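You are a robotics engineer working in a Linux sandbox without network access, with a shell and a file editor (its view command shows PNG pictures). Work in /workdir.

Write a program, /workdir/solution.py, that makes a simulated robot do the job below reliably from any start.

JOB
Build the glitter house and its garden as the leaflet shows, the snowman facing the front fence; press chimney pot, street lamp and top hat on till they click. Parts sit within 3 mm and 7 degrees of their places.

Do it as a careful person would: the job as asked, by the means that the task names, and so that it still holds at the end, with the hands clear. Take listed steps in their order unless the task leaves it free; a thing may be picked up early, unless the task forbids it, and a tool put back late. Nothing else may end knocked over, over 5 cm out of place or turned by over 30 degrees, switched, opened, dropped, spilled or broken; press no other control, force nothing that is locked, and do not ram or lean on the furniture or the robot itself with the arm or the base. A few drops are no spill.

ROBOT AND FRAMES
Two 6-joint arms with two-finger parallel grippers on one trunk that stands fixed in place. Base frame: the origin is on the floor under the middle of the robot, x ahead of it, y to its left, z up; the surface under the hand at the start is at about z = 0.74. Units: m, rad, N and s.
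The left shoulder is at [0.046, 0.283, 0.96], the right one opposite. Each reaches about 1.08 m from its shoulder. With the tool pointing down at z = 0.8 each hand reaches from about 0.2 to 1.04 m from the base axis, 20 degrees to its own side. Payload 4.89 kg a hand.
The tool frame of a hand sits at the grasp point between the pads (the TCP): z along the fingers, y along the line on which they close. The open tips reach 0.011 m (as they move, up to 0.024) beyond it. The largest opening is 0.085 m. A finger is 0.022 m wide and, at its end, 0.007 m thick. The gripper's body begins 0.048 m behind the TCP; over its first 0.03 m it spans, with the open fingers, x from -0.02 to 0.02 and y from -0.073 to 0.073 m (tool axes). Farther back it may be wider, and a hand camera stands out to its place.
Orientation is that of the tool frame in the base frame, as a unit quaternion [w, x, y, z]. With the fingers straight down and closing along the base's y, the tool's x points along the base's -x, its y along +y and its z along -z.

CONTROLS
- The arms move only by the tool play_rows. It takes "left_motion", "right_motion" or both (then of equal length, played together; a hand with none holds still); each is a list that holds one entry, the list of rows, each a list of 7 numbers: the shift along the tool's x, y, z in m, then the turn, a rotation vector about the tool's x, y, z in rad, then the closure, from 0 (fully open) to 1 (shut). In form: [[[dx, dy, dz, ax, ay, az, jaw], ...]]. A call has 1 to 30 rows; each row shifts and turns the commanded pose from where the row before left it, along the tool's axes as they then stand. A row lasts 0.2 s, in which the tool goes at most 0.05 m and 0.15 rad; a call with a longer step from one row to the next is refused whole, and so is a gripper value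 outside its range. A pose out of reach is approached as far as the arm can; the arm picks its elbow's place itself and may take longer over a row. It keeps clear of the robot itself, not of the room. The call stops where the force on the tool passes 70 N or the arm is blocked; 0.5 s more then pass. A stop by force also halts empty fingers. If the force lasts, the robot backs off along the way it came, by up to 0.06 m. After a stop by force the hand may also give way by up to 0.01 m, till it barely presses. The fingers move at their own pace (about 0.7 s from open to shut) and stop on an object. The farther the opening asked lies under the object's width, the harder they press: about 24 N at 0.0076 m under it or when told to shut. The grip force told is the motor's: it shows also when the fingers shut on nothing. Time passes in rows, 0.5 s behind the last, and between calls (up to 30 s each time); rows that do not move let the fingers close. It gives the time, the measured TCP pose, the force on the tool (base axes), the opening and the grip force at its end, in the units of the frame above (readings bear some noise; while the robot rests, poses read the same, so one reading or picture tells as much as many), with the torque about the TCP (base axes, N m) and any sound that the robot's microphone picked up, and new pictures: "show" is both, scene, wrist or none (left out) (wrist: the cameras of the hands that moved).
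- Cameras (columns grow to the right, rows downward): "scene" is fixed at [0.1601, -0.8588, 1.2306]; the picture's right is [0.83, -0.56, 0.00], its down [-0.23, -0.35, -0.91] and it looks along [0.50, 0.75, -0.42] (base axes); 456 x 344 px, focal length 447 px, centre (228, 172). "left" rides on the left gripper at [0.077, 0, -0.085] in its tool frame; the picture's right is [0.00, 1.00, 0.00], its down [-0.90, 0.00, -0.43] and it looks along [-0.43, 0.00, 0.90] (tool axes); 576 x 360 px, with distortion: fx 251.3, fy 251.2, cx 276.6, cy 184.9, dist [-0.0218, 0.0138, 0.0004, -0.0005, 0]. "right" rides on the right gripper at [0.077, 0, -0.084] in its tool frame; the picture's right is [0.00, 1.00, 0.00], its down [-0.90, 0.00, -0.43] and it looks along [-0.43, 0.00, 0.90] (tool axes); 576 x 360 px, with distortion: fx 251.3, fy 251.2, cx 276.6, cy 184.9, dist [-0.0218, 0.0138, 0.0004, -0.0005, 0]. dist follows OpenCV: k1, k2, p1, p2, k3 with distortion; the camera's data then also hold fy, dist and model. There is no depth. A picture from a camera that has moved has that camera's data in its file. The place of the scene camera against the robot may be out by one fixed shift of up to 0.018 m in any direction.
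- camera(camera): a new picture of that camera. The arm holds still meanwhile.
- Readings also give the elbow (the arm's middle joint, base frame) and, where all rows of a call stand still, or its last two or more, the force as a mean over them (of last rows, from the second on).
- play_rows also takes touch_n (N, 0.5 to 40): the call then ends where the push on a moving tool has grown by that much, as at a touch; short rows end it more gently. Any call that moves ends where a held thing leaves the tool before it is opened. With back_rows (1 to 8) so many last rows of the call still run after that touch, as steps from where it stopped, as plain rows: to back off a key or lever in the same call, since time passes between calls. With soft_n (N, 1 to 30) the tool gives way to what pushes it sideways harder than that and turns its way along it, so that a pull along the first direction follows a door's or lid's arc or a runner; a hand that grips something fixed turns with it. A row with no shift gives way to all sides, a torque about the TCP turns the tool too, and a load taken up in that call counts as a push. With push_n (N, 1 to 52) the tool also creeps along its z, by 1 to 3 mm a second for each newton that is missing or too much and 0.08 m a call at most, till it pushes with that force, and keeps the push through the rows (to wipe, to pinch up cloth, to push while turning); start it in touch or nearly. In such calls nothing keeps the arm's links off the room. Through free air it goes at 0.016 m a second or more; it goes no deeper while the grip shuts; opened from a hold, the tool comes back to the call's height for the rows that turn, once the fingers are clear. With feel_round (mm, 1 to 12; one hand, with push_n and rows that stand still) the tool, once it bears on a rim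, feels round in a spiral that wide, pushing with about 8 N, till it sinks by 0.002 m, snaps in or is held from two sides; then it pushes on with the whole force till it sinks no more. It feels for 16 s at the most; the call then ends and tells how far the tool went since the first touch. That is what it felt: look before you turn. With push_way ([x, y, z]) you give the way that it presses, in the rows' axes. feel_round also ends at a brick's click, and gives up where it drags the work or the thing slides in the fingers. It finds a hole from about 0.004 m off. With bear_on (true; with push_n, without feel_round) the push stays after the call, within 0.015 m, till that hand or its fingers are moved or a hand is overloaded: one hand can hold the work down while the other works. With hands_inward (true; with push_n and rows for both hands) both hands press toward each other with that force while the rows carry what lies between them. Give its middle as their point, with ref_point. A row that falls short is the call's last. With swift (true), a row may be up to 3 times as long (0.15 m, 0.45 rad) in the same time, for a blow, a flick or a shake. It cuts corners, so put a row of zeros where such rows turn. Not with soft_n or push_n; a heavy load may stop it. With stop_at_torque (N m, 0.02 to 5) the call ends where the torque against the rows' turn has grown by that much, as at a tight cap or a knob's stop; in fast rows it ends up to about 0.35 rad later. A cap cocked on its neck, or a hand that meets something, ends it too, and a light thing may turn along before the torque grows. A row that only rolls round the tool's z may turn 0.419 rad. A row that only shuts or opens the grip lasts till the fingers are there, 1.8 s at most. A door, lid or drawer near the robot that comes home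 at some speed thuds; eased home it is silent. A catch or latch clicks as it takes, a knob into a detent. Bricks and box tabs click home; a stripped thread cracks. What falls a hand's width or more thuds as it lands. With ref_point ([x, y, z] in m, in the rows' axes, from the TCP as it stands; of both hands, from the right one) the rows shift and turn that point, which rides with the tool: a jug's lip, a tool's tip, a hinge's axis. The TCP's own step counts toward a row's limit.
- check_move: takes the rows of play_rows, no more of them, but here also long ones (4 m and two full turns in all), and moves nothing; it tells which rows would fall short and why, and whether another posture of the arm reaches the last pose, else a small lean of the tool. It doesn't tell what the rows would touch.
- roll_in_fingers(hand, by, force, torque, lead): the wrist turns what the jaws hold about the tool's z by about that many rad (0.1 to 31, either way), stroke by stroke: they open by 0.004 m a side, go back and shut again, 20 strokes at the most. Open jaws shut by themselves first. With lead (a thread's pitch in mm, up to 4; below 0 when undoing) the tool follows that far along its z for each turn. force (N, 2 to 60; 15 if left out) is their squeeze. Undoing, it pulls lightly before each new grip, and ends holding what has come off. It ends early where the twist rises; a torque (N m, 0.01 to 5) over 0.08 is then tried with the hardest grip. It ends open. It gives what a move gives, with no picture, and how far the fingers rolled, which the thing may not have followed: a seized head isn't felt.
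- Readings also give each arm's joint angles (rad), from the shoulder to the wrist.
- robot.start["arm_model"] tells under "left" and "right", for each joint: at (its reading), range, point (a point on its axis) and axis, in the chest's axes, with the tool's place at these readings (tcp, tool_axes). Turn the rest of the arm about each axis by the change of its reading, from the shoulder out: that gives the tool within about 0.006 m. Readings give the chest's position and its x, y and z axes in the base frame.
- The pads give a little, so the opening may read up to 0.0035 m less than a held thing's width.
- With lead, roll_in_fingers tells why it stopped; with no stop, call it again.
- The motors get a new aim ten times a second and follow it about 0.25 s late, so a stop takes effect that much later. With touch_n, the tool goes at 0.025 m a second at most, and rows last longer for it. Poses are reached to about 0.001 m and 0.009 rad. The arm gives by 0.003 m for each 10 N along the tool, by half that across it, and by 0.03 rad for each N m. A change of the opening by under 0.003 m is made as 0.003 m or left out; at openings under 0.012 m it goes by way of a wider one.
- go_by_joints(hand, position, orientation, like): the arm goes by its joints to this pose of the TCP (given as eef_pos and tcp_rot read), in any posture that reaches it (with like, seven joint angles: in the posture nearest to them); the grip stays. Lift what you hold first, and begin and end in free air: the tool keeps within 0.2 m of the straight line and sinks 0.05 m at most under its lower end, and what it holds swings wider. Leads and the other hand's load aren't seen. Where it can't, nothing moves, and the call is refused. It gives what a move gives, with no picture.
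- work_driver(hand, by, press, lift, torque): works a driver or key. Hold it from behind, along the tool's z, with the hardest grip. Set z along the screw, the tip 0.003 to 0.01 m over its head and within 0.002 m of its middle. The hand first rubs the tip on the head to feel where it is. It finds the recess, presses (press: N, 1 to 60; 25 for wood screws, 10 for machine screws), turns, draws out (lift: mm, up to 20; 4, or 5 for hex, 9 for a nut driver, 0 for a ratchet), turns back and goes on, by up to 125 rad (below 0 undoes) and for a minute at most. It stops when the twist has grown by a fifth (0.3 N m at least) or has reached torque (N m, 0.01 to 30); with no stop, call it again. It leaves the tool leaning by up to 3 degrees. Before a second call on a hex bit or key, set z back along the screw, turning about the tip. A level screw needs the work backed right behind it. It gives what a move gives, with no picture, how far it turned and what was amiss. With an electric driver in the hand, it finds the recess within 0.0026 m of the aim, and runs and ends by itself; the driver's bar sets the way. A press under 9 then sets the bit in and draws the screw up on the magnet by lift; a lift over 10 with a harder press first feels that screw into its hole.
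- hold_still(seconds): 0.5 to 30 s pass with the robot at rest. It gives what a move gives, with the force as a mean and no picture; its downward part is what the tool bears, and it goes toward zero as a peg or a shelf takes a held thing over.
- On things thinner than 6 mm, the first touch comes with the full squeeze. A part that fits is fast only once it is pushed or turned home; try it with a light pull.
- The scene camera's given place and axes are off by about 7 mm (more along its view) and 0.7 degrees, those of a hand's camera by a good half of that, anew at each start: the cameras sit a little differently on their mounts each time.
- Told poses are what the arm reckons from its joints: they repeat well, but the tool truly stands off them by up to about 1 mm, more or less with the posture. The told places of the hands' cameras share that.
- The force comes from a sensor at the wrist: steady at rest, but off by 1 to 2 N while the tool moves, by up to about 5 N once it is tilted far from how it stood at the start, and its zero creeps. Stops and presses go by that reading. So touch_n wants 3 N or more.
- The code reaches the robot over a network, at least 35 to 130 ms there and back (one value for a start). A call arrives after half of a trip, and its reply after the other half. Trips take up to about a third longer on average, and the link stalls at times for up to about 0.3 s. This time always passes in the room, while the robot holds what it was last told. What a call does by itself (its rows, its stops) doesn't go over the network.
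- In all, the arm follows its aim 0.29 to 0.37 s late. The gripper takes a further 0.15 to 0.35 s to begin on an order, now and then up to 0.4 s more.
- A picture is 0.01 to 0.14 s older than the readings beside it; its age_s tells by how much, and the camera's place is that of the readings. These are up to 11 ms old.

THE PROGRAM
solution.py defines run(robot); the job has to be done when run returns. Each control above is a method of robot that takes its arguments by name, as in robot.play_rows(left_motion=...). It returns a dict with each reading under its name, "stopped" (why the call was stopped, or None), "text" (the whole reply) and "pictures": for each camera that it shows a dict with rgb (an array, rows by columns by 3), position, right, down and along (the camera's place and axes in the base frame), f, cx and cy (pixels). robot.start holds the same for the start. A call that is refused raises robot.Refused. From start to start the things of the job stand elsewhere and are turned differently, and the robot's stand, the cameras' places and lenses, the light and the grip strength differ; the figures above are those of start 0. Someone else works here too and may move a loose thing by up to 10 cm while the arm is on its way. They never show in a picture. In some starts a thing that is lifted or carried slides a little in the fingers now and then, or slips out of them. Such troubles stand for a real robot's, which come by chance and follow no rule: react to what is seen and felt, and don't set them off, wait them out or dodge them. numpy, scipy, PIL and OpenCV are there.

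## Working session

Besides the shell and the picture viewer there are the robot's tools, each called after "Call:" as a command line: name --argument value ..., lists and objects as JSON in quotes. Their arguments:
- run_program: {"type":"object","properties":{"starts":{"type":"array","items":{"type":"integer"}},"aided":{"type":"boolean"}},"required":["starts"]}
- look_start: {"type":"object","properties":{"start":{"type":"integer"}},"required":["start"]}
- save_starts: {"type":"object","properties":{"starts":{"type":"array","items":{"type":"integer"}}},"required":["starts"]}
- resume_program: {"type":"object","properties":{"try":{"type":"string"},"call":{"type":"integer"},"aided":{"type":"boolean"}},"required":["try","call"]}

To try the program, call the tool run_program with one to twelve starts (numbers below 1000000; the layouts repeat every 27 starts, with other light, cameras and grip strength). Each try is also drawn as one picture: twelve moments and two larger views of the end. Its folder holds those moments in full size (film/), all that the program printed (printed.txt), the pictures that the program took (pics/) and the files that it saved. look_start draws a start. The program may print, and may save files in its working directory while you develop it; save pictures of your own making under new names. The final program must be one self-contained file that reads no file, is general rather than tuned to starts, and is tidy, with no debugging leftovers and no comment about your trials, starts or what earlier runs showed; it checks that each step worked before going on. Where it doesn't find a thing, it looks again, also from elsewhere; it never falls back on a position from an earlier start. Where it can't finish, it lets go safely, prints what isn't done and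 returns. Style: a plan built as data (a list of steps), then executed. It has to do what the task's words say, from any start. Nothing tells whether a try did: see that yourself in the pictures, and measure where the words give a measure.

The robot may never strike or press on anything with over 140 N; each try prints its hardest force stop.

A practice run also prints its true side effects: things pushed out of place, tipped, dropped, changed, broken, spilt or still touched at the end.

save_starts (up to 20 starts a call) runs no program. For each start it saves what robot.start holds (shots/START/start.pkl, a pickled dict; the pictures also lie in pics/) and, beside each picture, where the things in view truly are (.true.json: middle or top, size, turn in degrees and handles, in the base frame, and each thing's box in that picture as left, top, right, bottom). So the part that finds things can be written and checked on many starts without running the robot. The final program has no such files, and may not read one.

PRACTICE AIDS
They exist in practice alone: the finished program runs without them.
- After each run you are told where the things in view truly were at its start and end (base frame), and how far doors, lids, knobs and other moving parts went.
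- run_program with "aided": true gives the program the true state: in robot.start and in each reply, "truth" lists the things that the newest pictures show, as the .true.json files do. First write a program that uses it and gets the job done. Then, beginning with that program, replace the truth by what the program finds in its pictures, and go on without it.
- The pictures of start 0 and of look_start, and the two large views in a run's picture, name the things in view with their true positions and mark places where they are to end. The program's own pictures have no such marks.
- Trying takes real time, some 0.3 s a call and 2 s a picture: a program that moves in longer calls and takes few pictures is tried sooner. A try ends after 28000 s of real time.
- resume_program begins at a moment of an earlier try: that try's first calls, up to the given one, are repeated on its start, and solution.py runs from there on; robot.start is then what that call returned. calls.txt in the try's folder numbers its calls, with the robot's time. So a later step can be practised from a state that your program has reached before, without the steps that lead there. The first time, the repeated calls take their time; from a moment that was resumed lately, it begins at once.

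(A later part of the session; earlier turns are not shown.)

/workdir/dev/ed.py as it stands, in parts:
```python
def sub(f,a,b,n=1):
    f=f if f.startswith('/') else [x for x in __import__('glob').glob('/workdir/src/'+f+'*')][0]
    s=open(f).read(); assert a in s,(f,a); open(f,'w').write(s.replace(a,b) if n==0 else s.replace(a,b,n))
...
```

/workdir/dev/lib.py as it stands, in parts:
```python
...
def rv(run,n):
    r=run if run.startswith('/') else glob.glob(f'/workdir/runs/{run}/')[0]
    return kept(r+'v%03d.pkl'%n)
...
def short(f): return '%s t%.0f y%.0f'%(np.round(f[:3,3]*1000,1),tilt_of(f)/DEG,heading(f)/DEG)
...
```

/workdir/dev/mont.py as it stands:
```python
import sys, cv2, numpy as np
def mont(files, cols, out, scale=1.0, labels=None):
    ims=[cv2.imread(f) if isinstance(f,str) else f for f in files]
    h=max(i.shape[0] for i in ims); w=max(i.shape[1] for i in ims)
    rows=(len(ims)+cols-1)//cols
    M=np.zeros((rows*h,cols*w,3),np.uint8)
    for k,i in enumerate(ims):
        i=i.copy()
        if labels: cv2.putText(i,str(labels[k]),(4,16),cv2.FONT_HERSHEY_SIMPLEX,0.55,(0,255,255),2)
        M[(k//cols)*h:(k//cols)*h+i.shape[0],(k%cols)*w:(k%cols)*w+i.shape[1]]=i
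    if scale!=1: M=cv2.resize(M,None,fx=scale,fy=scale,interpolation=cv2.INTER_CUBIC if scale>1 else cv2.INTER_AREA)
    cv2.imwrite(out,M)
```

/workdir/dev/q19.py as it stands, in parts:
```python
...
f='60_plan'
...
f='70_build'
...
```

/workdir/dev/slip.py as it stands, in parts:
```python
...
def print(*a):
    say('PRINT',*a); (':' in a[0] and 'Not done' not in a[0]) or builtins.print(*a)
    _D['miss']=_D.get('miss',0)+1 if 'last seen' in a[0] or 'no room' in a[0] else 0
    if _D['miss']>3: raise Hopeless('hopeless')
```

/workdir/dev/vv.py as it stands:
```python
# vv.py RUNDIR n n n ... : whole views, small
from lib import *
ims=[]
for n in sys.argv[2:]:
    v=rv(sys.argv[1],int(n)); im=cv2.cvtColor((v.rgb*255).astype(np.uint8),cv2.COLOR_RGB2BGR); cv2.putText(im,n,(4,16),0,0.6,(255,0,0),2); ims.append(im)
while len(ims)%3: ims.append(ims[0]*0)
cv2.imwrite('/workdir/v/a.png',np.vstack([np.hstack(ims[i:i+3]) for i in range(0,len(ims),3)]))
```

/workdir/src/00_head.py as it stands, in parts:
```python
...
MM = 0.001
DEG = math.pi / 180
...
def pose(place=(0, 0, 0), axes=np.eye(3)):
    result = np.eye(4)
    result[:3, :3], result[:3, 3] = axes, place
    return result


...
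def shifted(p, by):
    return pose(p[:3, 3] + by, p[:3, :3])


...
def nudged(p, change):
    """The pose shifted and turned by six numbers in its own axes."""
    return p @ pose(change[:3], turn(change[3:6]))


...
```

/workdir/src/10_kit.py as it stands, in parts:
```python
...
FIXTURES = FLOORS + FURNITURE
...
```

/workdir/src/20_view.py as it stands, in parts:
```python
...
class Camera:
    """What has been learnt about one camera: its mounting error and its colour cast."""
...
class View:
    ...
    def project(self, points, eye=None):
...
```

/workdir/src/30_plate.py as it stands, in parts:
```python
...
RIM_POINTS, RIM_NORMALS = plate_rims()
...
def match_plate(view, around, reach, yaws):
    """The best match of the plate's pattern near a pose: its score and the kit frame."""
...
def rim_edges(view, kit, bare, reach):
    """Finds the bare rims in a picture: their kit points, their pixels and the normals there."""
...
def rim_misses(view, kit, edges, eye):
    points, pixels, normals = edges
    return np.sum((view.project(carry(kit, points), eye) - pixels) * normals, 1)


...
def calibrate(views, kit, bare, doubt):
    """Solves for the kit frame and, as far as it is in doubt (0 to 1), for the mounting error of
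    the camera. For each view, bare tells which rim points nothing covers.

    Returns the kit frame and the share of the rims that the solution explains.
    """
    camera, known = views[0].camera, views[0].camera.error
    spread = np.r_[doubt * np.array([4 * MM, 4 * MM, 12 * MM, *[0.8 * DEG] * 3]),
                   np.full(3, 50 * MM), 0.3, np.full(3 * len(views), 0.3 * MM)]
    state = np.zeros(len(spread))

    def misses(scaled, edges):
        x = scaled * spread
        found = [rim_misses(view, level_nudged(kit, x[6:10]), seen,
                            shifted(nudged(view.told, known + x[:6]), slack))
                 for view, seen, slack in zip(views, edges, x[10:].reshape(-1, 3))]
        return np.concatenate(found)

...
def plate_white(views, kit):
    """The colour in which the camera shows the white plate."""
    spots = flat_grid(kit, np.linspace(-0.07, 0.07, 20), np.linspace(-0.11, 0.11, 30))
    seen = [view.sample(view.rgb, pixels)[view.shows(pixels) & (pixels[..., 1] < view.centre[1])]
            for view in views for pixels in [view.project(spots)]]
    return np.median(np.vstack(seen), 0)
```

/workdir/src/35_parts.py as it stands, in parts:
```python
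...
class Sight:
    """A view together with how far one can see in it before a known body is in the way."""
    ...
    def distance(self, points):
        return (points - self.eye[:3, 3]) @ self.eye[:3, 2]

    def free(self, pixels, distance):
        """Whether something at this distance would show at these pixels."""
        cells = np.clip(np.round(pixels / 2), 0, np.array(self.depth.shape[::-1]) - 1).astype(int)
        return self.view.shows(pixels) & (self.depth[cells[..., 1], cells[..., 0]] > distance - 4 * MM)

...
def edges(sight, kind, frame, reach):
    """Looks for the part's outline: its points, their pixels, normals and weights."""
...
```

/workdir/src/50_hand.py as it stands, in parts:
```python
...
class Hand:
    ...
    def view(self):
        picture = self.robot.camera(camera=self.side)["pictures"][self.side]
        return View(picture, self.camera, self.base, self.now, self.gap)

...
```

```bash
cd /workdir/dev; ./py vv.py 037_start2057 2 3 4 10 11 12 13 15 19; cat t12.py; cat ../src/35_parts.py
```

```text
# exposure, cast, grain and sharpness of the hand cameras in saved starts
from lib import *
rows=[]
for s in sorted(int(os.path.basename(d)) for d in glob.glob('/workdir/shots/*')):
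    try: kit=true_kit(s)
    except Exception: kit=true_kit(s%27)
    for side in ('left','right'):
        v=View(load_pic(f'/workdir/shots/{s}/pics/000_{side}.png'),Camera(),np.eye(4),np.eye(4),0.085)
        px=v.project(flat_grid(kit,np.linspace(-0.055,0.0,12),np.linspace(-0.11,0.1,30))); ok=v.shows(px,6)
        val=v.sample(v.rgb,px)[ok]; val=val[val.min(1)>0.3]
        if len(val)<25: continue
        w=np.median(val,0); g=v.rgb.mean(2); hp=abs(g-cv2.GaussianBlur(g,(0,0),1.0))
        grad=np.hypot(*np.gradient(g)); grad2=np.hypot(*np.gradient(cv2.GaussianBlur(g,(0,0),1.5)))
        rows.append((s,side,w,np.percentile(hp,30)*255,np.percentile(grad,99.5)/np.percentile(grad2,99.5)))
def show(t,key,n=5): print(t,*['%d%s %s g%.2f s%.2f |'%(s,sd[0],np.round(w,2),g,sh) for s,sd,w,g,sh in sorted(rows,key=key)[:n]])
print(len(rows))
show('bright',lambda r:-r[2].min(),8); show('dark',lambda r:r[2].mean()); show('warm',lambda r:r[2][2]/r[2][0]); show('cold',lambda r:r[2][0]/r[2][2]); show('green',lambda r:-r[2][1]**2/r[2][0]/r[2][2],3); show('magenta',lambda r:r[2][1]**2/r[2][0]/r[2][2],3); show('grain',lambda r:-r[3]); show('blur',lambda r:r[4])
print('clipped',sum(r[2].min()>0.98 for r in rows))


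# ---------------------------------------------------------------------------- seeing the parts

# Ranges of hue (degrees), saturation and brightness (1 is the plate's), and how telling each is.
COLOURS = {
    "green": ((70, 140), (0.3, 1), (0.08, 0.7), 1),
    "purple": ((250, 335), (0.22, 1), (0.08, 0.7), 1),
    "red": ((-14, 9), (0.33, 1), (0.2, 2), 1),
    "crimson": ((-14, 10), (0.72, 1), (0.15, 0.8), 1),
    "clay": ((12, 24), (0.6, 1), (0.22, 2), 1),
    "umber": ((-10, 11), (0.75, 1), (0, 0.4), 0.7),
    "blue": ((200, 265), (0.2, 1), (0.12, 0.8), 1.5),
    "yellow": ((40, 60), (0.62, 1), (0.45, 2), 1.5),
    "amber": ((33, 44), (0.64, 1), (0.5, 2), 2),
    "pink": ((-28, 4), (0.17, 0.58), (0.45, 2), 1),
    "mint": ((95, 175), (0.15, 0.6), (0.35, 2), 1),
    "black": ((0, 360), (0, 0.42), (0, 0.33), 1),
    "white": ((0, 360), (0, 0.2), (0.6, 2), 0.5),
    "pale": ((0, 360), (0, 0.24), (0.3, 2), 1),
    "ivory": ((28, 58), (0.055, 0.2), (0.6, 2), 0.7),
    "cream": ((25, 58), (0.055, 0.33), (0.45, 2), 0.15),
    "wood": ((26, 35), (0.42, 0.72), (0.35, 2), 0.2),
}


def ramp(value, low, high, soft):
    """1 from low to high, and falling to 0 outside: within soft, and well before the value does."""
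    return np.clip(1 + np.minimum((value - low) / min(soft, low / 2 + 1e-6), (high - value) / soft), 0, 1)


def coloured(view, colour):
    """How much each pixel looks like the colour, from 0 to 1."""
    if "hsv" not in view.cache:
        balanced = view.soft / view.camera.white.astype(np.float32)
        hue, saturation, value = cv2.split(cv2.cvtColor(balanced, cv2.COLOR_RGB2HSV))
        view.cache["hsv"] = hue, saturation * value / np.maximum(value, 0.18), value
    if colour not in view.cache:
        hue, saturation, value = view.cache["hsv"]
        (first, last), saturations, values, _ = COLOURS[colour]
        off = abs((hue - (first + last) / 2 + 180) % 360 - 180)
        view.cache[colour] = (ramp(off, 0, (last - first) / 2, 3 + (last - first) / 10)
                              * ramp(saturation, *saturations, 0.1) * ramp(value, *values, 0.1))
    return view.cache[colour]


def strokes(image, faint):
    """The edges in an image as two maps: the cosine and sine of their doubled directions.
    Edges much stronger than faint ones all count alike."""
    x, y = (np.atleast_3d(cv2.Scharr(image, -1, *way, scale=1 / 32)) for way in ((1, 0), (0, 1)))
    xx, yy, xy = (cv2.GaussianBlur(product.mean(2), (0, 0), 0.6) for product in (x * x, y * y, x * y))
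    return np.array([xx - yy, 2 * xy]) / (xx + yy + faint ** 2)


def lattice(low, high, step):
    xs, ys = (np.arange(a, b + step, step) for a, b in zip(low, high))
    return np.stack(np.meshgrid(xs, ys), -1)


class Sight:
    """A view together with how far one can see in it before a known body is in the way."""

    def __init__(self, view, bodies):
        self.view, self.eye, self.known = view, view.eye, {}
        pixels = lattice((0, 0), view.size - 2, 2)
        if "rays" not in view.cache:
            view.cache["rays"] = view.rays(pixels.reshape(-1, 2)).reshape(*pixels.shape[:2], 3)
        self.rays = view.cache["rays"]
        hand = Body([*fingers(whole_mm(view.gap)), HOUSING[0][0]], view.tool)
        depth = np.where(np.isfinite(self.depths([hand])), 0, np.minimum(self.depths(bodies), 9))
        self.depth = cv2.erode(depth.astype(np.float32), np.ones((3, 3), np.uint8))
        self.unclaimed = 1 - self.covered([body for body in bodies if body.pieces[0].colour])

    def covered(self, bodies):
        """1 where the picture shows any of the bodies."""
        return cv2.resize(np.float32(np.isfinite(self.depths(bodies))), tuple(self.view.size))

    def depths(self, bodies):
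        nearest = np.full(self.rays.shape[:2], np.inf)
        for body in bodies:
            for piece in body.pieces:
                corners = carry(body.frame, piece.corners)
                ahead = (corners - self.eye[:3, 3]) @ self.eye[:3, 2] > 0.01
                window = np.s_[:, :]
                if ahead.all():
                    pixels = self.view.project(corners) / 2
                    low, high = (np.maximum(edge, 0).astype(int)
                                 for edge in (pixels.min(0) - 3, pixels.max(0) + 4))
                    window = np.s_[low[1]:high[1], low[0]:high[0]]
                rays = self.rays[window]
                if ahead.any() and rays.size:
                    found = first_hits([piece], body.frame, self.eye[:3, 3], rays.reshape(-1, 3))[1]
                    nearest[window] = np.minimum(nearest[window], found.reshape(rays.shape[:2]))
        return nearest

    def slotless(self):
        """1 in the picture, apart from where it shows an empty slot."""
        dark = self.view.soft.max(2) < 0.35 * self.view.camera.white.max()
        return 1 - cv2.dilate(np.float32(dark & (self.covered(MOUTHS) > 0)), np.ones((7, 7), np.uint8))

    def coloured(self, colour):
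        """How much each pixel tells of the colour, given what is known to lie behind: the ink pad
        is as red as any part, and before bare wood anything pale may be the tea light."""
        if colour not in self.known:
            seen = coloured(self.view, colour)
            if colour == "red":
                seen = seen * (1 - cv2.dilate(self.covered([INK_PAD]), None, iterations=2))
            if colour in ("ivory", "cream"):
                wood = self.covered([WOOD]) * (1 - self.covered([PLATE])) * self.unclaimed
                seen = np.maximum(seen, coloured(self.view, "pale") * cv2.erode(wood, None, iterations=2))
            self.known[colour] = seen
        return self.known[colour]

    def telltale(self, colour):
        """What gives a part of this key colour away. A pale one shows only by its many edges."""
        seen = self.coloured(colour) * (1 - self.covered([LEAFLET]))
        if colour == "pale":
            seen = np.hypot(*strokes(self.view.rgb, 0.03)) * cv2.dilate(seen, None) * self.slotless
        if colour in ("pale", "ivory"):
            seen = seen * (self.covered(FURNITURE) == 0)
        return seen * cv2.erode(self.unclaimed, None)

    def distance(self, points):
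        return (points - self.eye[:3, 3]) @ self.eye[:3, 2]

    def free(self, pixels, distance):
        """Whether something at this distance would show at these pixels."""
        cells = np.clip(np.round(pixels / 2), 0, np.array(self.depth.shape[::-1]) - 1).astype(int)
        return self.view.shows(pixels) & (self.depth[cells[..., 1], cells[..., 0]] > distance - 4 * MM)

    def colours(self, kind, frame, pixels):
        """The part's colour at each pixel, or an empty string, and the part's distance there."""
        rays = self.view.rays(pixels.reshape(-1, 2))
        index, depth = first_hits(SHAPES[kind], frame, self.eye[:3, 3], rays)
        names = np.array([piece.colour for piece in SHAPES[kind]] + [""])
        return names[index].reshape(pixels.shape[:-1]), depth.reshape(pixels.shape[:-1])


class Template:
    """A part as one picture would show it, to be compared with that picture at many shifts."""

    def __init__(self, sight, kind, frame, shifts):
        view, middle = sight.view, middle_of(kind, frame)
        corners, distance = view.project(carry(frame, CORNERS[kind])), sight.distance(middle)
        low, high, scale = corners.min(0), corners.max(0), view.focal[0] / distance
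        step = math.sqrt(np.prod(high - low)) / (24 if len(shifts) > 1 else 48)
        step = max(1.0, 1.2 * MM * scale if kind == "fence" else step)
        moves = (view.project(middle + shifts) - view.project(middle)) / step
        reach = math.ceil(abs(moves).max()) + 1
        self.sight, self.frame, self.cell, self.moves = sight, frame, step / scale, moves + reach
        self.pixels = lattice(low - (reach + 5) * step, high + (reach + 5) * step, step)
        self.inner = self.pixels[reach:-reach, reach:-reach]
        self.names, self.depth = sight.colours(kind, frame, self.inner)
        self.body = np.float32(self.names != "")
        distance -= 20 * MM
        if len(shifts) == 1:
            distance = np.pad(np.where(self.body, self.depth, distance), reach, "edge")
        self.free = np.float32(sight.free(self.pixels, distance))
        self.share = self.summed(self.free, self.body) / (self.body.sum() + 1e-6)

    def seen(self, image):
        return self.sight.view.sample(image, self.pixels)

    def summed(self, image, mask):
        """The sum of what shows of the image under the mask, for each shift."""
        sums = cv2.matchTemplate(image * self.free, mask, cv2.TM_CCORR)
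        return self.sight.view.sample(sums, self.moves[None])[0]

    def colour_match(self, colour):
        """How well one of the part's colours matches, and how much that counts. A faint tint is not
        missed where the picture is too bright to show it."""
        own, seen = np.float32(self.names == colour), self.seen(self.sight.coloured(colour))
        around = cv2.dilate(own, None, iterations=5 if colour == "black" else 2)
        around = np.maximum(around, self.body) - own
        glare = colour == "ivory" and self.seen(self.sight.view.soft[..., 1]) > 0.975
        union = np.maximum(self.summed(np.where(glare, seen, 1), own) + self.summed(seen, around), 0) + 0.01
        return self.summed(seen, own) / union, COLOURS[colour][3] * np.sqrt(union) * self.cell

    def edge_match(self):
        """How well the edges of a pale flat part match, and how much of its face shows."""
        sight, view = self.sight, self.sight.view
        rays = view.rays(self.inner.reshape(-1, 2)).reshape(*self.body.shape, 3)
        hits = sight.eye[:3, 3] + rays * np.minimum(self.depth, 9)[..., None]
        face = self.body * (abs(carry(inverse(self.frame), hits)[..., 0]) > 2.45 * MM)
        drawn = strokes(cv2.GaussianBlur(self.body + face, (0, 0), 0.6), 0.25)
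        found = strokes(self.seen(view.soft), 0.015) * self.seen(sight.slotless)
        fit = sum(map(self.summed, found, drawn)) / (self.summed(self.free, np.hypot(*drawn)) + 1)
        area = np.maximum(self.summed(self.free, face), 0)
        paleness = self.summed(self.seen(coloured(view, "pale")), face) / (area + 1)
        return 2 * fit * np.minimum(1, 1.3 * paleness), area * self.cell ** 2


def likeness(sights, kind, frame, shifts=np.zeros((1, 3)), only=None):
    """How well the pictures match the part, and what share of it shows, for each shift."""
    middle, nothing = middle_of(kind, frame), np.zeros(len(shifts))
    templates = [Template(sight, kind, frame, shifts) for sight in sights
                 if sight.distance(middle) > 0.06 and sight.view.shows(sight.view.project(middle), -20)]
    if kind == "fence" and not only:
        doubt, matches = (20 * MM) ** 2, [one.edge_match() for one in templates]
    else:
        colours = [only] if only else {piece.colour for piece in SHAPES[kind]}
        doubt, matches = 1e-9, [one.colour_match(colour) for one in templates for colour in colours]
    weight = sum((weight for _, weight in matches), nothing)
    score = sum((fit * weight for fit, weight in matches), nothing)
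    share = np.mean([one.share for one in templates] or [nothing], 0)
    return score / (weight + doubt), share * weight / (weight + doubt)


def outline(sight, kind, frame):
    """Visible points where the part's colours end: in its own frame, with normals and colours."""
    view, found = sight.view, []
    for piece in SHAPES[kind]:
        corners = view.project(carry(frame, piece.corners))
        ring = cv2.convexHull(corners.astype(np.float32), returnPoints=False)[:, 0]
        ring = np.r_[ring, ring[0]]
        sides = np.diff(corners[ring], axis=0)
        ends = np.r_[0, np.cumsum(np.linalg.norm(sides, axis=1))]
        at = np.linspace(0, ends[-1], int(np.clip(ends[-1] / 2.5, 8, 120)), endpoint=False) + 0.01
        points = np.stack([np.interp(at, ends, values) for values in piece.corners[ring].T], 1)
        along = unit(sides[np.minimum(np.searchsorted(ends, at), len(sides)) - 1])
        found.append((points, np.c_[along[:, 1], -along[:, 0]], np.full(len(at), piece.colour)))
    points, normals, names = map(np.concatenate, zip(*found))
    places = carry(frame, points)
    pixels = view.project(places)
    astride = np.stack([pixels - 0.3 * normals, pixels + 1.2 * normals])
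    (inside, outside), (depth, _) = sight.colours(kind, frame, astride)
    good = ((inside == names) & (outside != names) & sight.free(pixels, sight.distance(places))
            & (depth > sight.distance(places) - 8 * MM) & view.shows(pixels, 4))
    return points[good], normals[good], names[good]


def edges(sight, kind, frame, reach):
    """Looks for the part's outline: its points, their pixels, normals and weights."""
    view = sight.view
    points, normals, names = outline(sight, kind, frame)
    pixels = view.project(carry(frame, points))
    if not len(points):
        return points, pixels, normals, np.zeros(0)
    steps = np.arange(-reach - 2, reach + 2.01, 0.5)
    lines = pixels[:, None] + normals[:, None] * steps[:, None]
    values = view.sample(view.soft, lines, smooth=True)
    slope = np.linalg.norm(values[:, 5:-3] - values[:, 3:-5], axis=2)
    own = np.zeros(lines.shape[:2])
    for colour in np.unique(names):
        own[names == colour] = view.sample(sight.coloured(colour), lines[names == colour])
    drop = (own[:, :-8] + own[:, 2:-6] - own[:, 6:-2] - own[:, 8:]) / 2
    peaks = slope >= cv2.dilate(slope, np.ones((1, 3), np.uint8))
    nearness = 1 / (1 + (steps[4:-4] / reach) ** 2)
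    merit = peaks * nearness * np.minimum(slope, 0.15) * (0.2 + np.maximum(drop, -0.2))
    best = merit.argmax(1)
    offset, _, inner = peak_offsets(slope, steps[4:-4], best)
    weights = np.clip(merit[np.arange(len(best)), best] / 0.05 - 0.05, 0, 1) * inner
    return points, pixels + normals * offset[:, None], normals, weights


def refine(sights, kind, frame, spread, axes=np.eye(3), reaches=(6, 4, 3, 2, 2)):
    """Fits the part's outline to the pictures, starting from a pose that is trusted as far as
    the spread says (three shifts and three turns, in the given axes).

    Returns the pose and the share of the outline that was found.
    """
    middle = carry(frame, MIDDLES[kind])

    def moved(state):
        change = state * spread
        return shifted(spun_about(frame, middle, axes @ change[3:]), axes @ change[:3])

    def misses(state):
        at = moved(state)
        return np.concatenate([
            np.sum((sight.view.project(carry(at, points), sight.eye) - pixels) * normals, 1)
            for sight, (points, pixels, normals, _) in zip(sights, found)])

    state = np.zeros(6)
    for reach in reaches:
        found = [edges(sight, kind, moved(state), reach) for sight in sights]
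        weights = np.array([weight for seen in found for weight in seen[3]])
        if len(weights) < 8:
            return frame, 0.0
        miss = misses(state)
        rates = np.stack([misses(state + 0.01 * way) - miss for way in np.eye(6)], 1) / 0.01
        change = np.zeros(6)
        for scale in np.linspace(reach / 2, max(reach / 5, 0.5), 6):
            trust = weights / (1 + ((miss + rates @ change) / scale) ** 2) / (2 + scale) ** 2
            change = -np.linalg.solve(rates.T * trust @ rates + np.eye(6), rates.T * trust @ miss + state)
        state += change
    return moved(state), float(np.mean((abs(misses(state)) < 1) * np.minimum(weights * 3, 1)))
```

View /workdir/v/a.png

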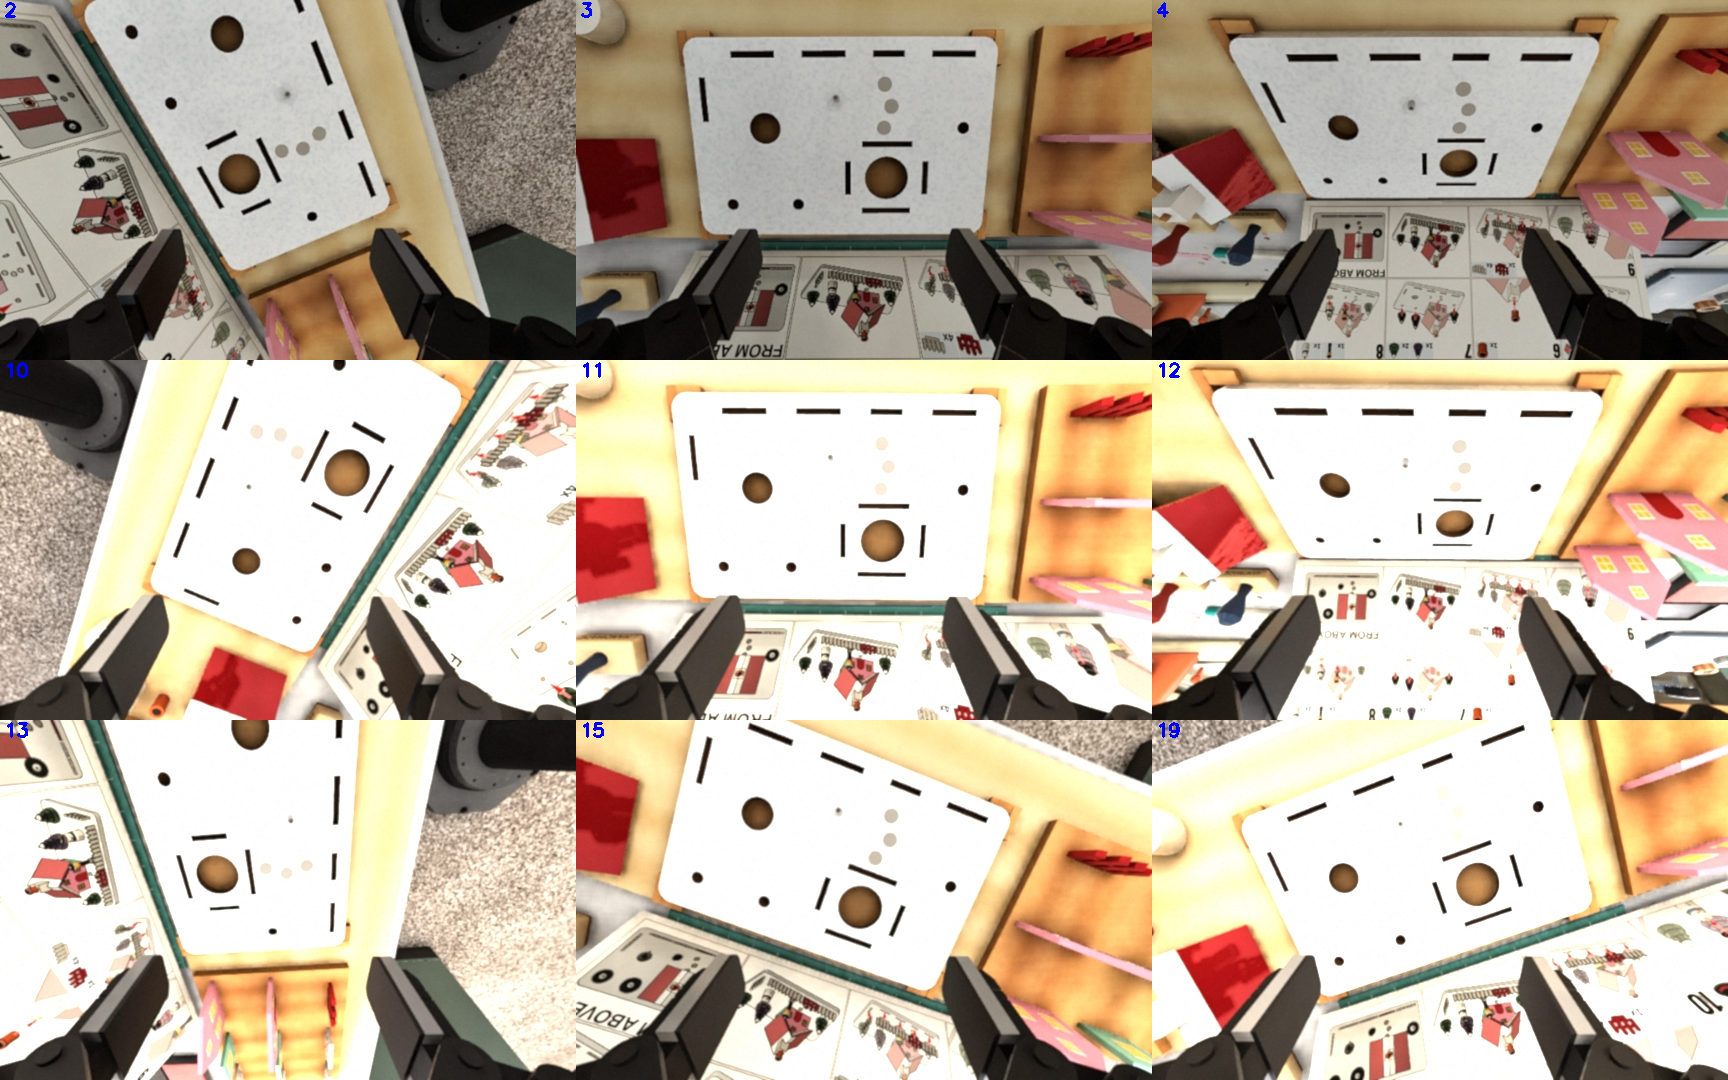

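```bash
cd /workdir/dev; cat > u1.py <<'E'
from lib import *
def cal(run,ns):
    vs=[rv(run,n) for n in ns]; c=Camera()
    for v in vs: v.camera=c
    matches=[match_plate(v,pose(),0.2,np.arange(-6,7,2)*DEG) for v in vs]
    kit=max([(0.5,pose()),*matches],key=lambda m:m[0])[1]
    bare=[s.free(s.view.project(RIM_POINTS),s.distance(RIM_POINTS)) for s in [Sight(v,FIXTURES) for v in vs]]
    k,share=calibrate(vs,kit,bare,1)
    out=[]
    for v,b in zip(vs,bare):
        e=rim_edges(v,k,b,2.5); m=rim_misses(v,k,e,v.eye); out.append('%.2f±%.2f(%d/%d)'%(np.median(m),np.percentile(abs(m-np.median(m)),68),len(m),b.sum()))
    print(run,ns,'share %.2f'%share,short(k),c.error[:3]*1000,c.error[3:]/DEG,*out,plate_white(vs,k))
if __name__=='__main__':
    for ns in ([2,3,4,5],[10,11,12,13],[14,15,16,17],[18,19,20,21]): cal('037_start2057',ns)
    for s in (2023,2021,2022,2043,2016): cal('037_start%d'%s,[2,3,4,5])
E
./py u1.py; grep -h "cal share" ../runs/03[027]_*/log.txt | awk '{print $6}' | sort | uniq -c
```

```text
037_start2057 [2, 3, 4, 5] share 1.00 [ 3.3 -0.2  1.3] t0 y-0 [-0.404  1.362  5.06 ] [-0.216  0.092  0.097] 0.02±0.13(339/347) 0.03±0.15(403/403) 0.02±0.14(409/409) 0.02±0.13(353/359) [0.746 0.747 0.733]
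037_start2057 [10, 11, 12, 13] share 0.49 [ 2.8 -0.4  0.5] t0 y-1 [ 5.05   0.093 15.163] [-0.1   -0.484  0.11 ] 0.59±0.70(350/375) 0.63±0.67(401/405) 0.70±0.65(409/409) 0.59±0.54(307/326) [0.998 0.998 0.998]
037_start2057 [14, 15, 16, 17] share 0.60 [ 2.6 -0.5  0.6] t0 y-0 [ 4.878  0.037 14.651] [-0.111 -0.407 -0.087] 0.59±0.54(369/380) 0.19±0.49(393/403) 0.47±0.50(386/402) 0.51±0.50(317/338) [0.999 0.999 0.998]
037_start2057 [18, 19, 20, 21] share 0.52 [ 2.5 -0.3  0.6] t0 y0 [ 4.179  0.056 14.912] [-0.09  -0.113 -0.41 ] 0.62±0.59(350/367) 0.68±0.75(395/405) 0.51±0.60(385/401) 0.36±0.56(330/341) [0.999 0.998 0.998]
037_start2023 [2, 3, 4, 5] share 1.00 [ 1.   1.  -1.5] t0 y-0 [-0.365 -4.957  5.032] [-0.563  0.044 -0.289] 0.08±0.29(343/347) 0.06±0.45(405/405) 0.14±0.20(409/409) 0.02±0.37(353/357) [0.998 0.989 0.966]
037_start2021 [2, 3, 4, 5] share 0.96 [-2.8  3.1  0.9] t0 y-0 [-4.026 -3.723  2.394] [-0.064  0.555  0.092] 0.08±0.14(347/347) 0.05±0.19(405/405) 0.31±0.25(409/409) 0.28±0.17(353/357) [0.996 0.998 0.998]
037_start2022 [2, 3, 4, 5] share 1.00 [ 2.7 -0.8  1.6] t0 y0 [-0.711  4.569  5.789] [ 0.364 -0.112 -0.056] 0.21±0.14(337/344) 0.15±0.15(403/403) 0.14±0.18(409/409) 0.05±0.16(353/359) [0.998 0.997 0.996]
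037_start2043 [2, 3, 4, 5] share 1.00 [-1.1 -1.5  1.8] t0 y-0 [-4.226 -0.206 -5.058] [-0.104  0.153  0.044] 0.04±0.13(346/348) -0.04±0.19(405/405) -0.02±0.18(409/409) 0.02±0.19(357/357) [0.962 0.958 0.93 ]
037_start2016 [2, 3, 4, 5] share 1.00 [ 3.1 -1.3  1.3] t0 y0 [1.717 5.178 0.923] [ 0.331 -0.383 -0.184] 0.06±0.13(338/344) 0.04±0.17(403/403) 0.09±0.14(409/409) 0.08±0.15(354/359) [0.802 0.782 0.765]
      1 0.49
      1 0.52
      1 0.60
      1 0.81
      1 0.96
      1 0.98
      5 0.99
    110 1.00
```

```bash
cd /workdir/dev; ./py t12.py; cat ../src/38_find.py
```

```text
208
bright 2023l [1. 1. 1.] g0.28 s1.83 | 2057r [1. 1. 1.] g0.29 s2.04 | 13l [1. 1. 1.] g0.39 s2.48 | 2021l [1. 1. 1.] g0.58 s1.84 | 2022l [1. 1. 1.] g0.46 s2.02 | 2043l [1. 1. 1.] g0.41 s2.41 | 20r [1. 1. 1.] g0.76 s2.28 | 2044l [1. 1. 1.] g0.71 s2.36 |
dark 2068r [0.51 0.51 0.51] g0.80 s2.35 | 2064r [0.65 0.64 0.63] g0.73 s1.96 | 20l [0.7  0.68 0.66] g0.70 s2.10 | 2025r [0.7  0.68 0.67] g0.51 s2.06 | 2063r [0.72 0.69 0.66] g0.70 s1.71 |
warm 2050r [0.9  0.82 0.76] g0.75 s1.84 | 9r [1.   0.98 0.87] g0.37 s2.01 | 2071l [0.91 0.85 0.81] g0.40 s2.04 | 2052l [0.93 0.86 0.82] g0.78 s2.26 | 2r [0.96 0.89 0.85] g0.61 s1.69 |
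cold 22l [0.8  0.86 0.91] g0.68 s2.08 | 2030l [0.77 0.79 0.83] g0.42 s1.81 | 2046r [0.81 0.83 0.86] g0.38 s1.93 | 2037r [0.83 0.84 0.89] g0.65 s1.69 | 2014r [0.86 0.89 0.92] g0.78 s2.30 |
green 9r [1.   0.98 0.87] g0.37 s2.01 | 2053r [0.88 0.9  0.87] g0.99 s2.09 | 2000l [0.81 0.84 0.84] g0.63 s1.96 |
magenta 2032l [0.9  0.89 0.94] g0.79 s2.35 | 2037r [0.83 0.84 0.89] g0.65 s1.69 | 23l [0.91 0.88 0.89] g0.67 s2.15 |
grain 2054r [0.96 0.94 0.95] g1.17 s2.03 | 2070l [0.79 0.8  0.82] g1.11 s2.19 | 2071r [0.8  0.83 0.84] g1.08 s2.33 | 2068l [0.85 0.85 0.86] g1.06 s2.11 | 0r [0.85 0.83 0.83] g1.04 s2.20 |
blur 2016l [0.87 0.86 0.84] g0.36 s1.55 | 2067r [0.92 0.89 0.87] g0.37 s1.56 | 17r [0.83 0.83 0.83] g0.92 s1.59 | 2076l [0.85 0.81 0.78] g0.61 s1.60 | 2066l [0.87 0.87 0.88] g0.39 s1.60 |
clipped 11


# ---------------------------------------------------------------------------- finding the parts

Found = namedtuple("Found", "score frame")
NOTHING = Found(0.0, None)
FREE_FIT = np.r_[np.full(3, 6 * MM), np.full(3, 15 * DEG)]
LEVEL_FIT = np.array([4 * MM, 4 * MM, MM, 0.05 * DEG, 0.05 * DEG, 10 * DEG])
SLOT_FIT = np.r_[MM, 1.5 * MM, 0.05 * MM, np.full(3, 0.05 * DEG)]
HELD_FIT = np.array([1.5 * MM, 0.3 * MM, 3 * MM, 0.3 * DEG, 2 * DEG, 0.3 * DEG])
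LEVELS = np.array([TABLE, BOARD, -9, RACK, 0]) * MM

# Degrees by which a part may lean on something, and by which a flat one may be rocked in its plane.
LEANS, ROCKS = (32, 62, 120, 148, 180), (18, 40, 90)


def best_of(found):
    return max(found, key=lambda one: one.score, default=NOTHING)


def blobs(image, blur):
    """How much the image peaks at each pixel, at this blur. Lines and edges count for little."""
    soft = cv2.GaussianBlur(image, (0, 0), blur)
    xx, yy, xy = (cv2.Sobel(soft, -1, *way, scale=blur ** 2 / 4) for way in ((2, 0), (0, 2), (1, 1)))
    return np.maximum(-(xx + yy) / 2 - 0.7 * np.hypot((xx - yy) / 2, xy), 0)


def colour_spots(sights, kind, xs, ys, count):
    """Places in a stretch of the kit frame at which the pictures agree on the part's key colour."""
    key, radius = KINDS[kind].key, KINDS[kind].radius * MM
    cell = max(3 * MM, radius / 4)
    heights = np.arange(TABLE * MM + min(radius / 2, 6 * MM), 0.055, 2 * cell)
    places = np.stack([flat_grid(pose(), np.arange(*xs, cell), np.arange(*ys, cell), z)
                       for z in heights])
    flat = places.reshape(-1, places.shape[2], 3)
    votes, seen = np.zeros((2, *flat.shape[:2]))
    for sight in sights:
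        view = sight.view
        blur = 0.7 * radius * view.focal[0] / np.linalg.norm(flat.mean((0, 1)) - sight.eye[:3, 3])
        pixels = view.project(flat, sight.eye)
        free = sight.free(pixels, sight.distance(flat) + 4 * MM)
        free &= view.sample(sight.unclaimed, pixels) > 0.5
        votes += free * view.sample(np.sqrt(blobs(sight.telltale(key), blur)), pixels)
        seen += free
    votes = (votes / np.maximum(seen + 0.5, 2.5)).reshape(places.shape[:3])
    spots, least = [], max(0.05, 0.45 * votes.max())
    while len(spots) < count and votes.max() > least:
        spots.append(places[np.unravel_index(votes.argmax(), votes.shape)])
        votes[np.linalg.norm(places[..., :2] - spots[-1][:2], axis=-1) < 8 * MM + 1.5 * radius] = 0
    return spots


def key_centre(kind):
    return UP * np.mean([piece.corners[:, 2].mean() for piece in SHAPES[kind]
                         if piece.colour == KINDS[kind].key])


def resting_poses(kind, spot):
    """The ways in which the part may rest or lean with its key colour over the spot."""
    tilts, turns, centre = KINDS[kind].tilts, KINDS[kind].turns, key_centre(kind)
    on_plate = np.all((spot[:2] > PLATE.low[:2]) & (spot[:2] < PLATE.high[:2]))
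    leans = [lean for lean in LEANS if lean < max(tilts) or kind in PANELS]
    attitudes = [pitched(tilt * DEG) for tilt in (*tilts, *leans)]
    attitudes += [turn([rock * DEG, 0, 0]) for rock in ROCKS if kind in PANELS]
    for attitude in attitudes:
        span = 360 if abs(attitude[2, 2]) < 0.999 else 360 // turns if turns else 1
        for yaw in range(0, span, 12 if kind == "fence" else 20):
            axes = yawed(yaw * DEG) @ attitude
            frame = pose(spot - axes @ centre, axes)
            yield raised(frame, (0 if on_plate else BOARD * MM) - lowest(kind, frame))


def judged(sights, kind, frame, found_share):
    score, share = likeness(sights, kind, frame)
    return Found(float(score[0] * min(1, share[0] / 0.4) * (0.4 + 0.6 * found_share)), frame)


def climbed(sights, kind, frame):
    """The best match near a pose, reached by trying ever smaller turns and shifts."""
    cube = np.array(list(itertools.product(range(-2, 3), repeat=3)))
    best = Found(-1, frame)
    for size, axis, sign in itertools.product((8, 5, 3, 2), np.eye(3), (1, -1)):
        shifts = cube * size / 5 * MM
        tried = best.frame @ spun_about(pose(), MIDDLES[kind], axis * sign * size * DEG)
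        scores = likeness(sights, kind, tried, shifts)[0]
        best = best_of([best, Found(scores.max(), shifted(tried, shifts[scores.argmax()]))])
    return best.frame


def settled(sights, kind, frame):
    """Fits the part freely and then, where that explains the pictures as well, as resting level."""
    if kind == "fence":
        frame = climbed(sights, kind, frame)
    wide = {"roof": (12, 9, 6, 4, 3), "fence": ()}.get(kind, (6, 4, 3))
    frame, share = refine(sights, kind, frame, FREE_FIT, reaches=(*wide, 2, 2))
    free = judged(sights, kind, frame, share)
    tilt = min(np.array(KINDS[kind].tilts) * DEG, key=lambda t: abs(t - tilt_of(frame)))
    lean = unit(np.cross(UP, frame[:3, 2])) * (tilt - tilt_of(frame))
    level = spun_about(frame, middle_of(kind, frame), lean)
    drop = min(LEVELS - lowest(kind, level), key=abs)
    if abs(drop) > 3 * MM or np.linalg.norm(lean) * MIDDLES[kind][2] > 2.5 * MM:
        return free
    level, level_share = refine(sights, kind, raised(level, drop), LEVEL_FIT, reaches=(3, 2, 2))
    return judged(sights, kind, level, level_share) if level_share > share - 0.08 else free


def faced(sights, snowman):
    """The snowman spun about its own axis till its nose lies where the pictures show it, and then
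    finely till its buttons and eyes do."""
    spun = [snowman @ pose(axes=yawed(angle * DEG)) for angle in range(0, 360, 8)]
    nose = best_of(Found(likeness(sights, "snowman", frame, only="clay")[0][0], frame)
                   for frame in spun)
    score, rough = settled(sights, "snowman", nose.frame)
    angles = np.arange(-12, 12.1, 0.5)
    spun = [rough @ pose(axes=yawed(angle * DEG)) for angle in angles]
    places, outward = carry_all(spun, COALS), unit(COALS * [1, 1, 0]) @ rough[:3, :3].T
    dark = -0.02 * (angles / 12) ** 2
    for sight in sights:
        pixels = sight.view.project(places)
        light = sight.view.sample(sight.view.soft, pixels, smooth=True).mean(2)
        facing = np.sum(unit(sight.eye[:3, 3] - places.mean(0)) * outward, 1)
        shown = sight.free(pixels, sight.distance(places)).all(0) * np.maximum(facing - 0.15, 0)
        dark += (1 - light / (light.max(0) + 0.01)) @ shown
    return Found(score, spun[dark.argmax()])


def righted(sights, wall):
    """A side wall is nearly square, so the other ways round are tried for its tab."""
    centre = UP * SHAPES["side wall"][1].corners[:, 2].mean()
    turned = (wall.frame @ spun_about(pose(), centre, [angle * DEG, 0, 0]) for angle in (90, 180, 270))
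    rival = best_of(settled(sights, "side wall", frame) for frame in turned)
    return rival if rival.score > 1.03 * wall.score else wall


def recognise(sights, kind, spots):
    """The part's best explanations of the pictures, at least one for each promising spot."""
    reach = (7 + 0.6 * KINDS[kind].radius) * MM
    steps = np.linspace(-reach, reach, 15)
    shifts = np.array([(x, y, z * MM) for x in steps for y in steps for z in (-9, 0, 9)])
    rough = {}
    for number, spot in enumerate(spots):
        for frame in resting_poses(kind, spot):
            score, share = likeness(sights, kind, frame, shifts)
            score *= np.minimum(1, share / 0.4)
            group = number, round(tilt_of(frame), 1), round(heading(frame) / 2)
            if score.max() > rough.get(group, NOTHING).score:
                rough[group] = Found(score.max(), shifted(frame, shifts[score.argmax()]))
    ranked = sorted(rough, key=lambda group: -rough[group].score)
    leaders = {group[0]: group for group in reversed(ranked)}
    return [settled(sights, kind, rough[group].frame) for group in {*ranked[:5], *leaders.values()}
            if rough[group].score > min(0.3, 0.6 * rough[ranked[0]].score)]


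def in_slot(sights, kind, slot):
    """How well the pictures show the flat part standing in the slot, and where exactly."""
    return judged(sights, kind, *refine(sights, kind, slot, SLOT_FIT, reaches=(3, 2, 2)))


def overlaps(kind, frame, parts):
    inner = middle_of(kind, frame) + 0.6 * (carry(frame, part_skin(kind)) - middle_of(kind, frame))
    inside = [piece.distance(carry(inverse(part.frame), inner)) < 2 * MM
              for part in parts for piece in part.pieces if piece.colour != "wood"]
    return np.mean(np.any(inside or [[False]], 0)) > 0.3


def seen_in_hand(sight, kind, frame):
    """Where a held part is now, given where it was; it may have slid or turned between the pads."""
    closing, fingerway = sight.view.tool[:3, 1:3].T
    axes = np.stack([unit(np.cross(closing, UP)), closing, unit(UP - closing * closing[2])], 1)
    ways = [-UP, fingerway] if angle_between(-UP, fingerway) > 15 * DEG else [-UP]
    guesses = [frame] + [shifted(frame, way * slide * MM) for way in ways for slide in (4, 8, 12, 16)]
    guesses += [spun_about(frame, middle_of(kind, frame), closing * angle * DEG)
                for angle in (-16, -8, 8, 16)]
    fits = [judged([sight], kind, *refine([sight], kind, guess, HELD_FIT, axes, reaches=(4, 3, 2, 2)))
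            for guess in guesses]
    best = best_of(fits)
    return best if best.score > 1.15 * fits[0].score else fits[0]
```

```bash
cd /workdir/dev; cat ed.py; cat > u2.py <<'E'
from ed import *
sub('30','''    the camera. For each view, bare tells which rim points nothing covers.
''','''    the camera. For each view, bare tells which rim points nothing covers. A view may stand a little
    off its told place, and the white of the plate may spill over its edges.
''')
sub('30','''np.full(3, 50 * MM), 0.3, np.full(3 * len(views), 0.3 * MM)]''','''np.full(3, 50 * MM), 0.3, [0.3 * MM, 0.3 * MM, 0.3 * MM, 0.3] * len(views)]''')
sub('30','''                            shifted(nudged(view.told, known + x[:6]), slack))
                 for view, seen, slack in zip(views, edges, x[10:].reshape(-1, 3))]''','''                            shifted(nudged(view.told, known + x[:6]), slack)) - spill
                 for view, seen, (*slack, spill) in zip(views, edges, x[10:].reshape(-1, 4))]''')
E
./py u2.py; ./py u1.py
```

```text
def sub(f,a,b,n=1):
    f=f if f.startswith('/') else [x for x in __import__('glob').glob('/workdir/src/'+f+'*')][0]
    s=open(f).read(); assert a in s,(f,a); open(f,'w').write(s.replace(a,b) if n==0 else s.replace(a,b,n))
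def between(f,a,b,new):
    f=f if f.startswith('/') else [x for x in __import__('glob').glob('/workdir/src/'+f+'*')][0]
    s=open(f).read(); i=s.index(a); j=s.index(b,i) if b else len(s); open(f,'w').write(s[:i]+new+s[j:])
037_start2057 [2, 3, 4, 5] share 1.00 [ 3.3 -0.2  1.3] t0 y-0 [-0.404  1.36   5.048] [-0.217  0.094  0.092] 0.03±0.13(339/347) 0.03±0.15(403/403) 0.02±0.14(409/409) 0.02±0.13(353/359) [0.746 0.747 0.733]
037_start2057 [10, 11, 12, 13] share 0.99 [ 3.  -0.5  0.3] t0 y-0 [ 4.617 -0.281 13.876] [-0.27  -0.252 -0.272] 0.72±0.13(352/375) 0.80±0.15(405/405) 0.78±0.18(409/409) 0.76±0.19(309/326) [0.999 0.999 0.998]
037_start2057 [14, 15, 16, 17] share 1.00 [ 2.8 -0.5  0.4] t0 y-0 [ 4.646 -0.18  13.726] [-0.241 -0.264 -0.323] 0.69±0.15(369/380) 0.39±0.14(394/403) 0.64±0.15(387/402) 0.69±0.14(318/338) [0.999 0.999 0.998]
037_start2057 [18, 19, 20, 21] share 1.00 [ 2.6 -0.5  0.3] t0 y-0 [ 4.385 -0.415 13.802] [-0.276 -0.192 -0.322] 0.71±0.19(350/367) 0.89±0.15(395/405) 0.73±0.18(386/401) 0.59±0.13(330/341) [0.999 0.998 0.998]
037_start2023 [2, 3, 4, 5] share 1.00 [ 1.   1.  -1.5] t0 y-0 [-0.404 -5.027  4.953] [-0.587  0.06  -0.311] 0.07±0.29(343/347) 0.05±0.45(405/405) 0.15±0.20(409/409) 0.03±0.37(353/357) [0.998 0.989 0.966]
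037_start2021 [2, 3, 4, 5] share 1.00 [-2.8  3.   1. ] t0 y-0 [-4.095 -3.753  2.14 ] [-0.096  0.562  0.15 ] 0.11±0.13(347/347) 0.07±0.16(405/405) 0.29±0.21(409/409) 0.28±0.20(353/357) [0.996 0.998 0.998]
037_start2022 [2, 3, 4, 5] share 1.00 [ 2.7 -0.8  1.6] t0 y0 [-0.792  4.582  5.677] [ 0.357 -0.081 -0.088] 0.22±0.12(337/344) 0.16±0.16(403/403) 0.14±0.18(409/409) 0.06±0.16(353/359) [0.998 0.997 0.996]
037_start2043 [2, 3, 4, 5] share 1.00 [-1.1 -1.5  1.8] t0 y-0 [-4.218 -0.213 -5.058] [-0.106  0.15   0.047] 0.04±0.13(346/348) -0.04±0.19(405/405) -0.02±0.17(409/409) 0.02±0.19(357/357) [0.962 0.958 0.93 ]
037_start2016 [2, 3, 4, 5] share 1.00 [ 3.1 -1.3  1.3] t0 y0 [1.715 5.182 0.89 ] [ 0.329 -0.38  -0.191] 0.06±0.12(338/344) 0.04±0.17(403/403) 0.09±0.15(409/409) 0.08±0.15(354/359) [0.802 0.782 0.765]
```

Call:
save_starts --starts '[2080,2081,2082,2083,2084,2085,2086,2087,2088,2089,2090,2091,2092,2093,2094,2095,2096,2097,2098,2099]'

```text
shots/2080: start.pkl, pics/000_scene.true.json, pics/000_right.true.json, pics/000_left.true.json
shots/2081: start.pkl, pics/000_scene.true.json, pics/000_right.true.json, pics/000_left.true.json
shots/2082: start.pkl, pics/000_scene.true.json, pics/000_right.true.json, pics/000_left.true.json
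shots/2083: start.pkl, pics/000_scene.true.json, pics/000_right.true.json, pics/000_left.true.json
shots/2084: start.pkl, pics/000_scene.true.json, pics/000_right.true.json, pics/000_left.true.json
shots/2085: start.pkl, pics/000_scene.true.json, pics/000_right.true.json, pics/000_left.true.json
shots/2086: start.pkl, pics/000_scene.true.json, pics/000_right.true.json, pics/000_left.true.json
shots/2087: start.pkl, pics/000_scene.true.json, pics/000_right.true.json, pics/000_left.true.json
shots/2088: start.pkl, pics/000_scene.true.json, pics/000_right.true.json, pics/000_left.true.json
shots/2089: start.pkl, pics/000_scene.true.json, pics/000_right.true.json, pics/000_left.true.json
shots/2090: start.pkl, pics/000_scene.true.json, pics/000_right.true.json, pics/000_left.true.json
shots/2091: start.pkl, pics/000_scene.true.json, pics/000_right.true.json, pics/000_left.true.json
shots/2092: start.pkl, pics/000_scene.true.json, pics/000_right.true.json, pics/000_left.true.json
shots/2093: start.pkl, pics/000_scene.true.json, pics/000_right.true.json, pics/000_left.true.json
shots/2094: start.pkl, pics/000_scene.true.json, pics/000_right.true.json, pics/000_left.true.json
shots/2095: start.pkl, pics/000_scene.true.json, pics/000_right.true.json, pics/000_left.true.json
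shots/2096: start.pkl, pics/000_scene.true.json, pics/000_right.true.json, pics/000_left.true.json
shots/2097: start.pkl, pics/000_scene.true.json, pics/000_right.true.json, pics/000_left.true.json
shots/2098: start.pkl, pics/000_scene.true.json, pics/000_right.true.json, pics/000_left.true.json
shots/2099: start.pkl, pics/000_scene.true.json, pics/000_right.true.json, pics/000_left.true.json
```

Call:
save_starts --starts '[2100,2101,2102,2103,2104,2105,2106,2107,2108,2109,2110,2111,2112,2113,2114,2115,2116,2117,2118,2119]'

```text
shots/2100: start.pkl, pics/000_scene.true.json, pics/000_right.true.json, pics/000_left.true.json
shots/2101: start.pkl, pics/000_scene.true.json, pics/000_right.true.json, pics/000_left.true.json
shots/2102: start.pkl, pics/000_scene.true.json, pics/000_right.true.json, pics/000_left.true.json
shots/2103: start.pkl, pics/000_scene.true.json, pics/000_right.true.json, pics/000_left.true.json
shots/2104: start.pkl, pics/000_scene.true.json, pics/000_right.true.json, pics/000_left.true.json
shots/2105: start.pkl, pics/000_scene.true.json, pics/000_right.true.json, pics/000_left.true.json
shots/2106: start.pkl, pics/000_scene.true.json, pics/000_right.true.json, pics/000_left.true.json
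shots/2107: start.pkl, pics/000_scene.true.json, pics/000_right.true.json, pics/000_left.true.json
shots/2108: start.pkl, pics/000_scene.true.json, pics/000_right.true.json, pics/000_left.true.json
shots/2109: start.pkl, pics/000_scene.true.json, pics/000_right.true.json, pics/000_left.true.json
shots/2110: start.pkl, pics/000_scene.true.json, pics/000_right.true.json, pics/000_left.true.json
shots/2111: start.pkl, pics/000_scene.true.json, pics/000_right.true.json, pics/000_left.true.json
shots/2112: start.pkl, pics/000_scene.true.json, pics/000_right.true.json, pics/000_left.true.json
shots/2113: start.pkl, pics/000_scene.true.json, pics/000_right.true.json, pics/000_left.true.json
shots/2114: start.pkl, pics/000_scene.true.json, pics/000_right.true.json, pics/000_left.true.json
shots/2115: start.pkl, pics/000_scene.true.json, pics/000_right.true.json, pics/000_left.true.json
shots/2116: start.pkl, pics/000_scene.true.json, pics/000_right.true.json, pics/000_left.true.json
shots/2117: start.pkl, pics/000_scene.true.json, pics/000_right.true.json, pics/000_left.true.json
shots/2118: start.pkl, pics/000_scene.true.json, pics/000_right.true.json, pics/000_left.true.json
shots/2119: start.pkl, pics/000_scene.true.json, pics/000_right.true.json, pics/000_left.true.json
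```

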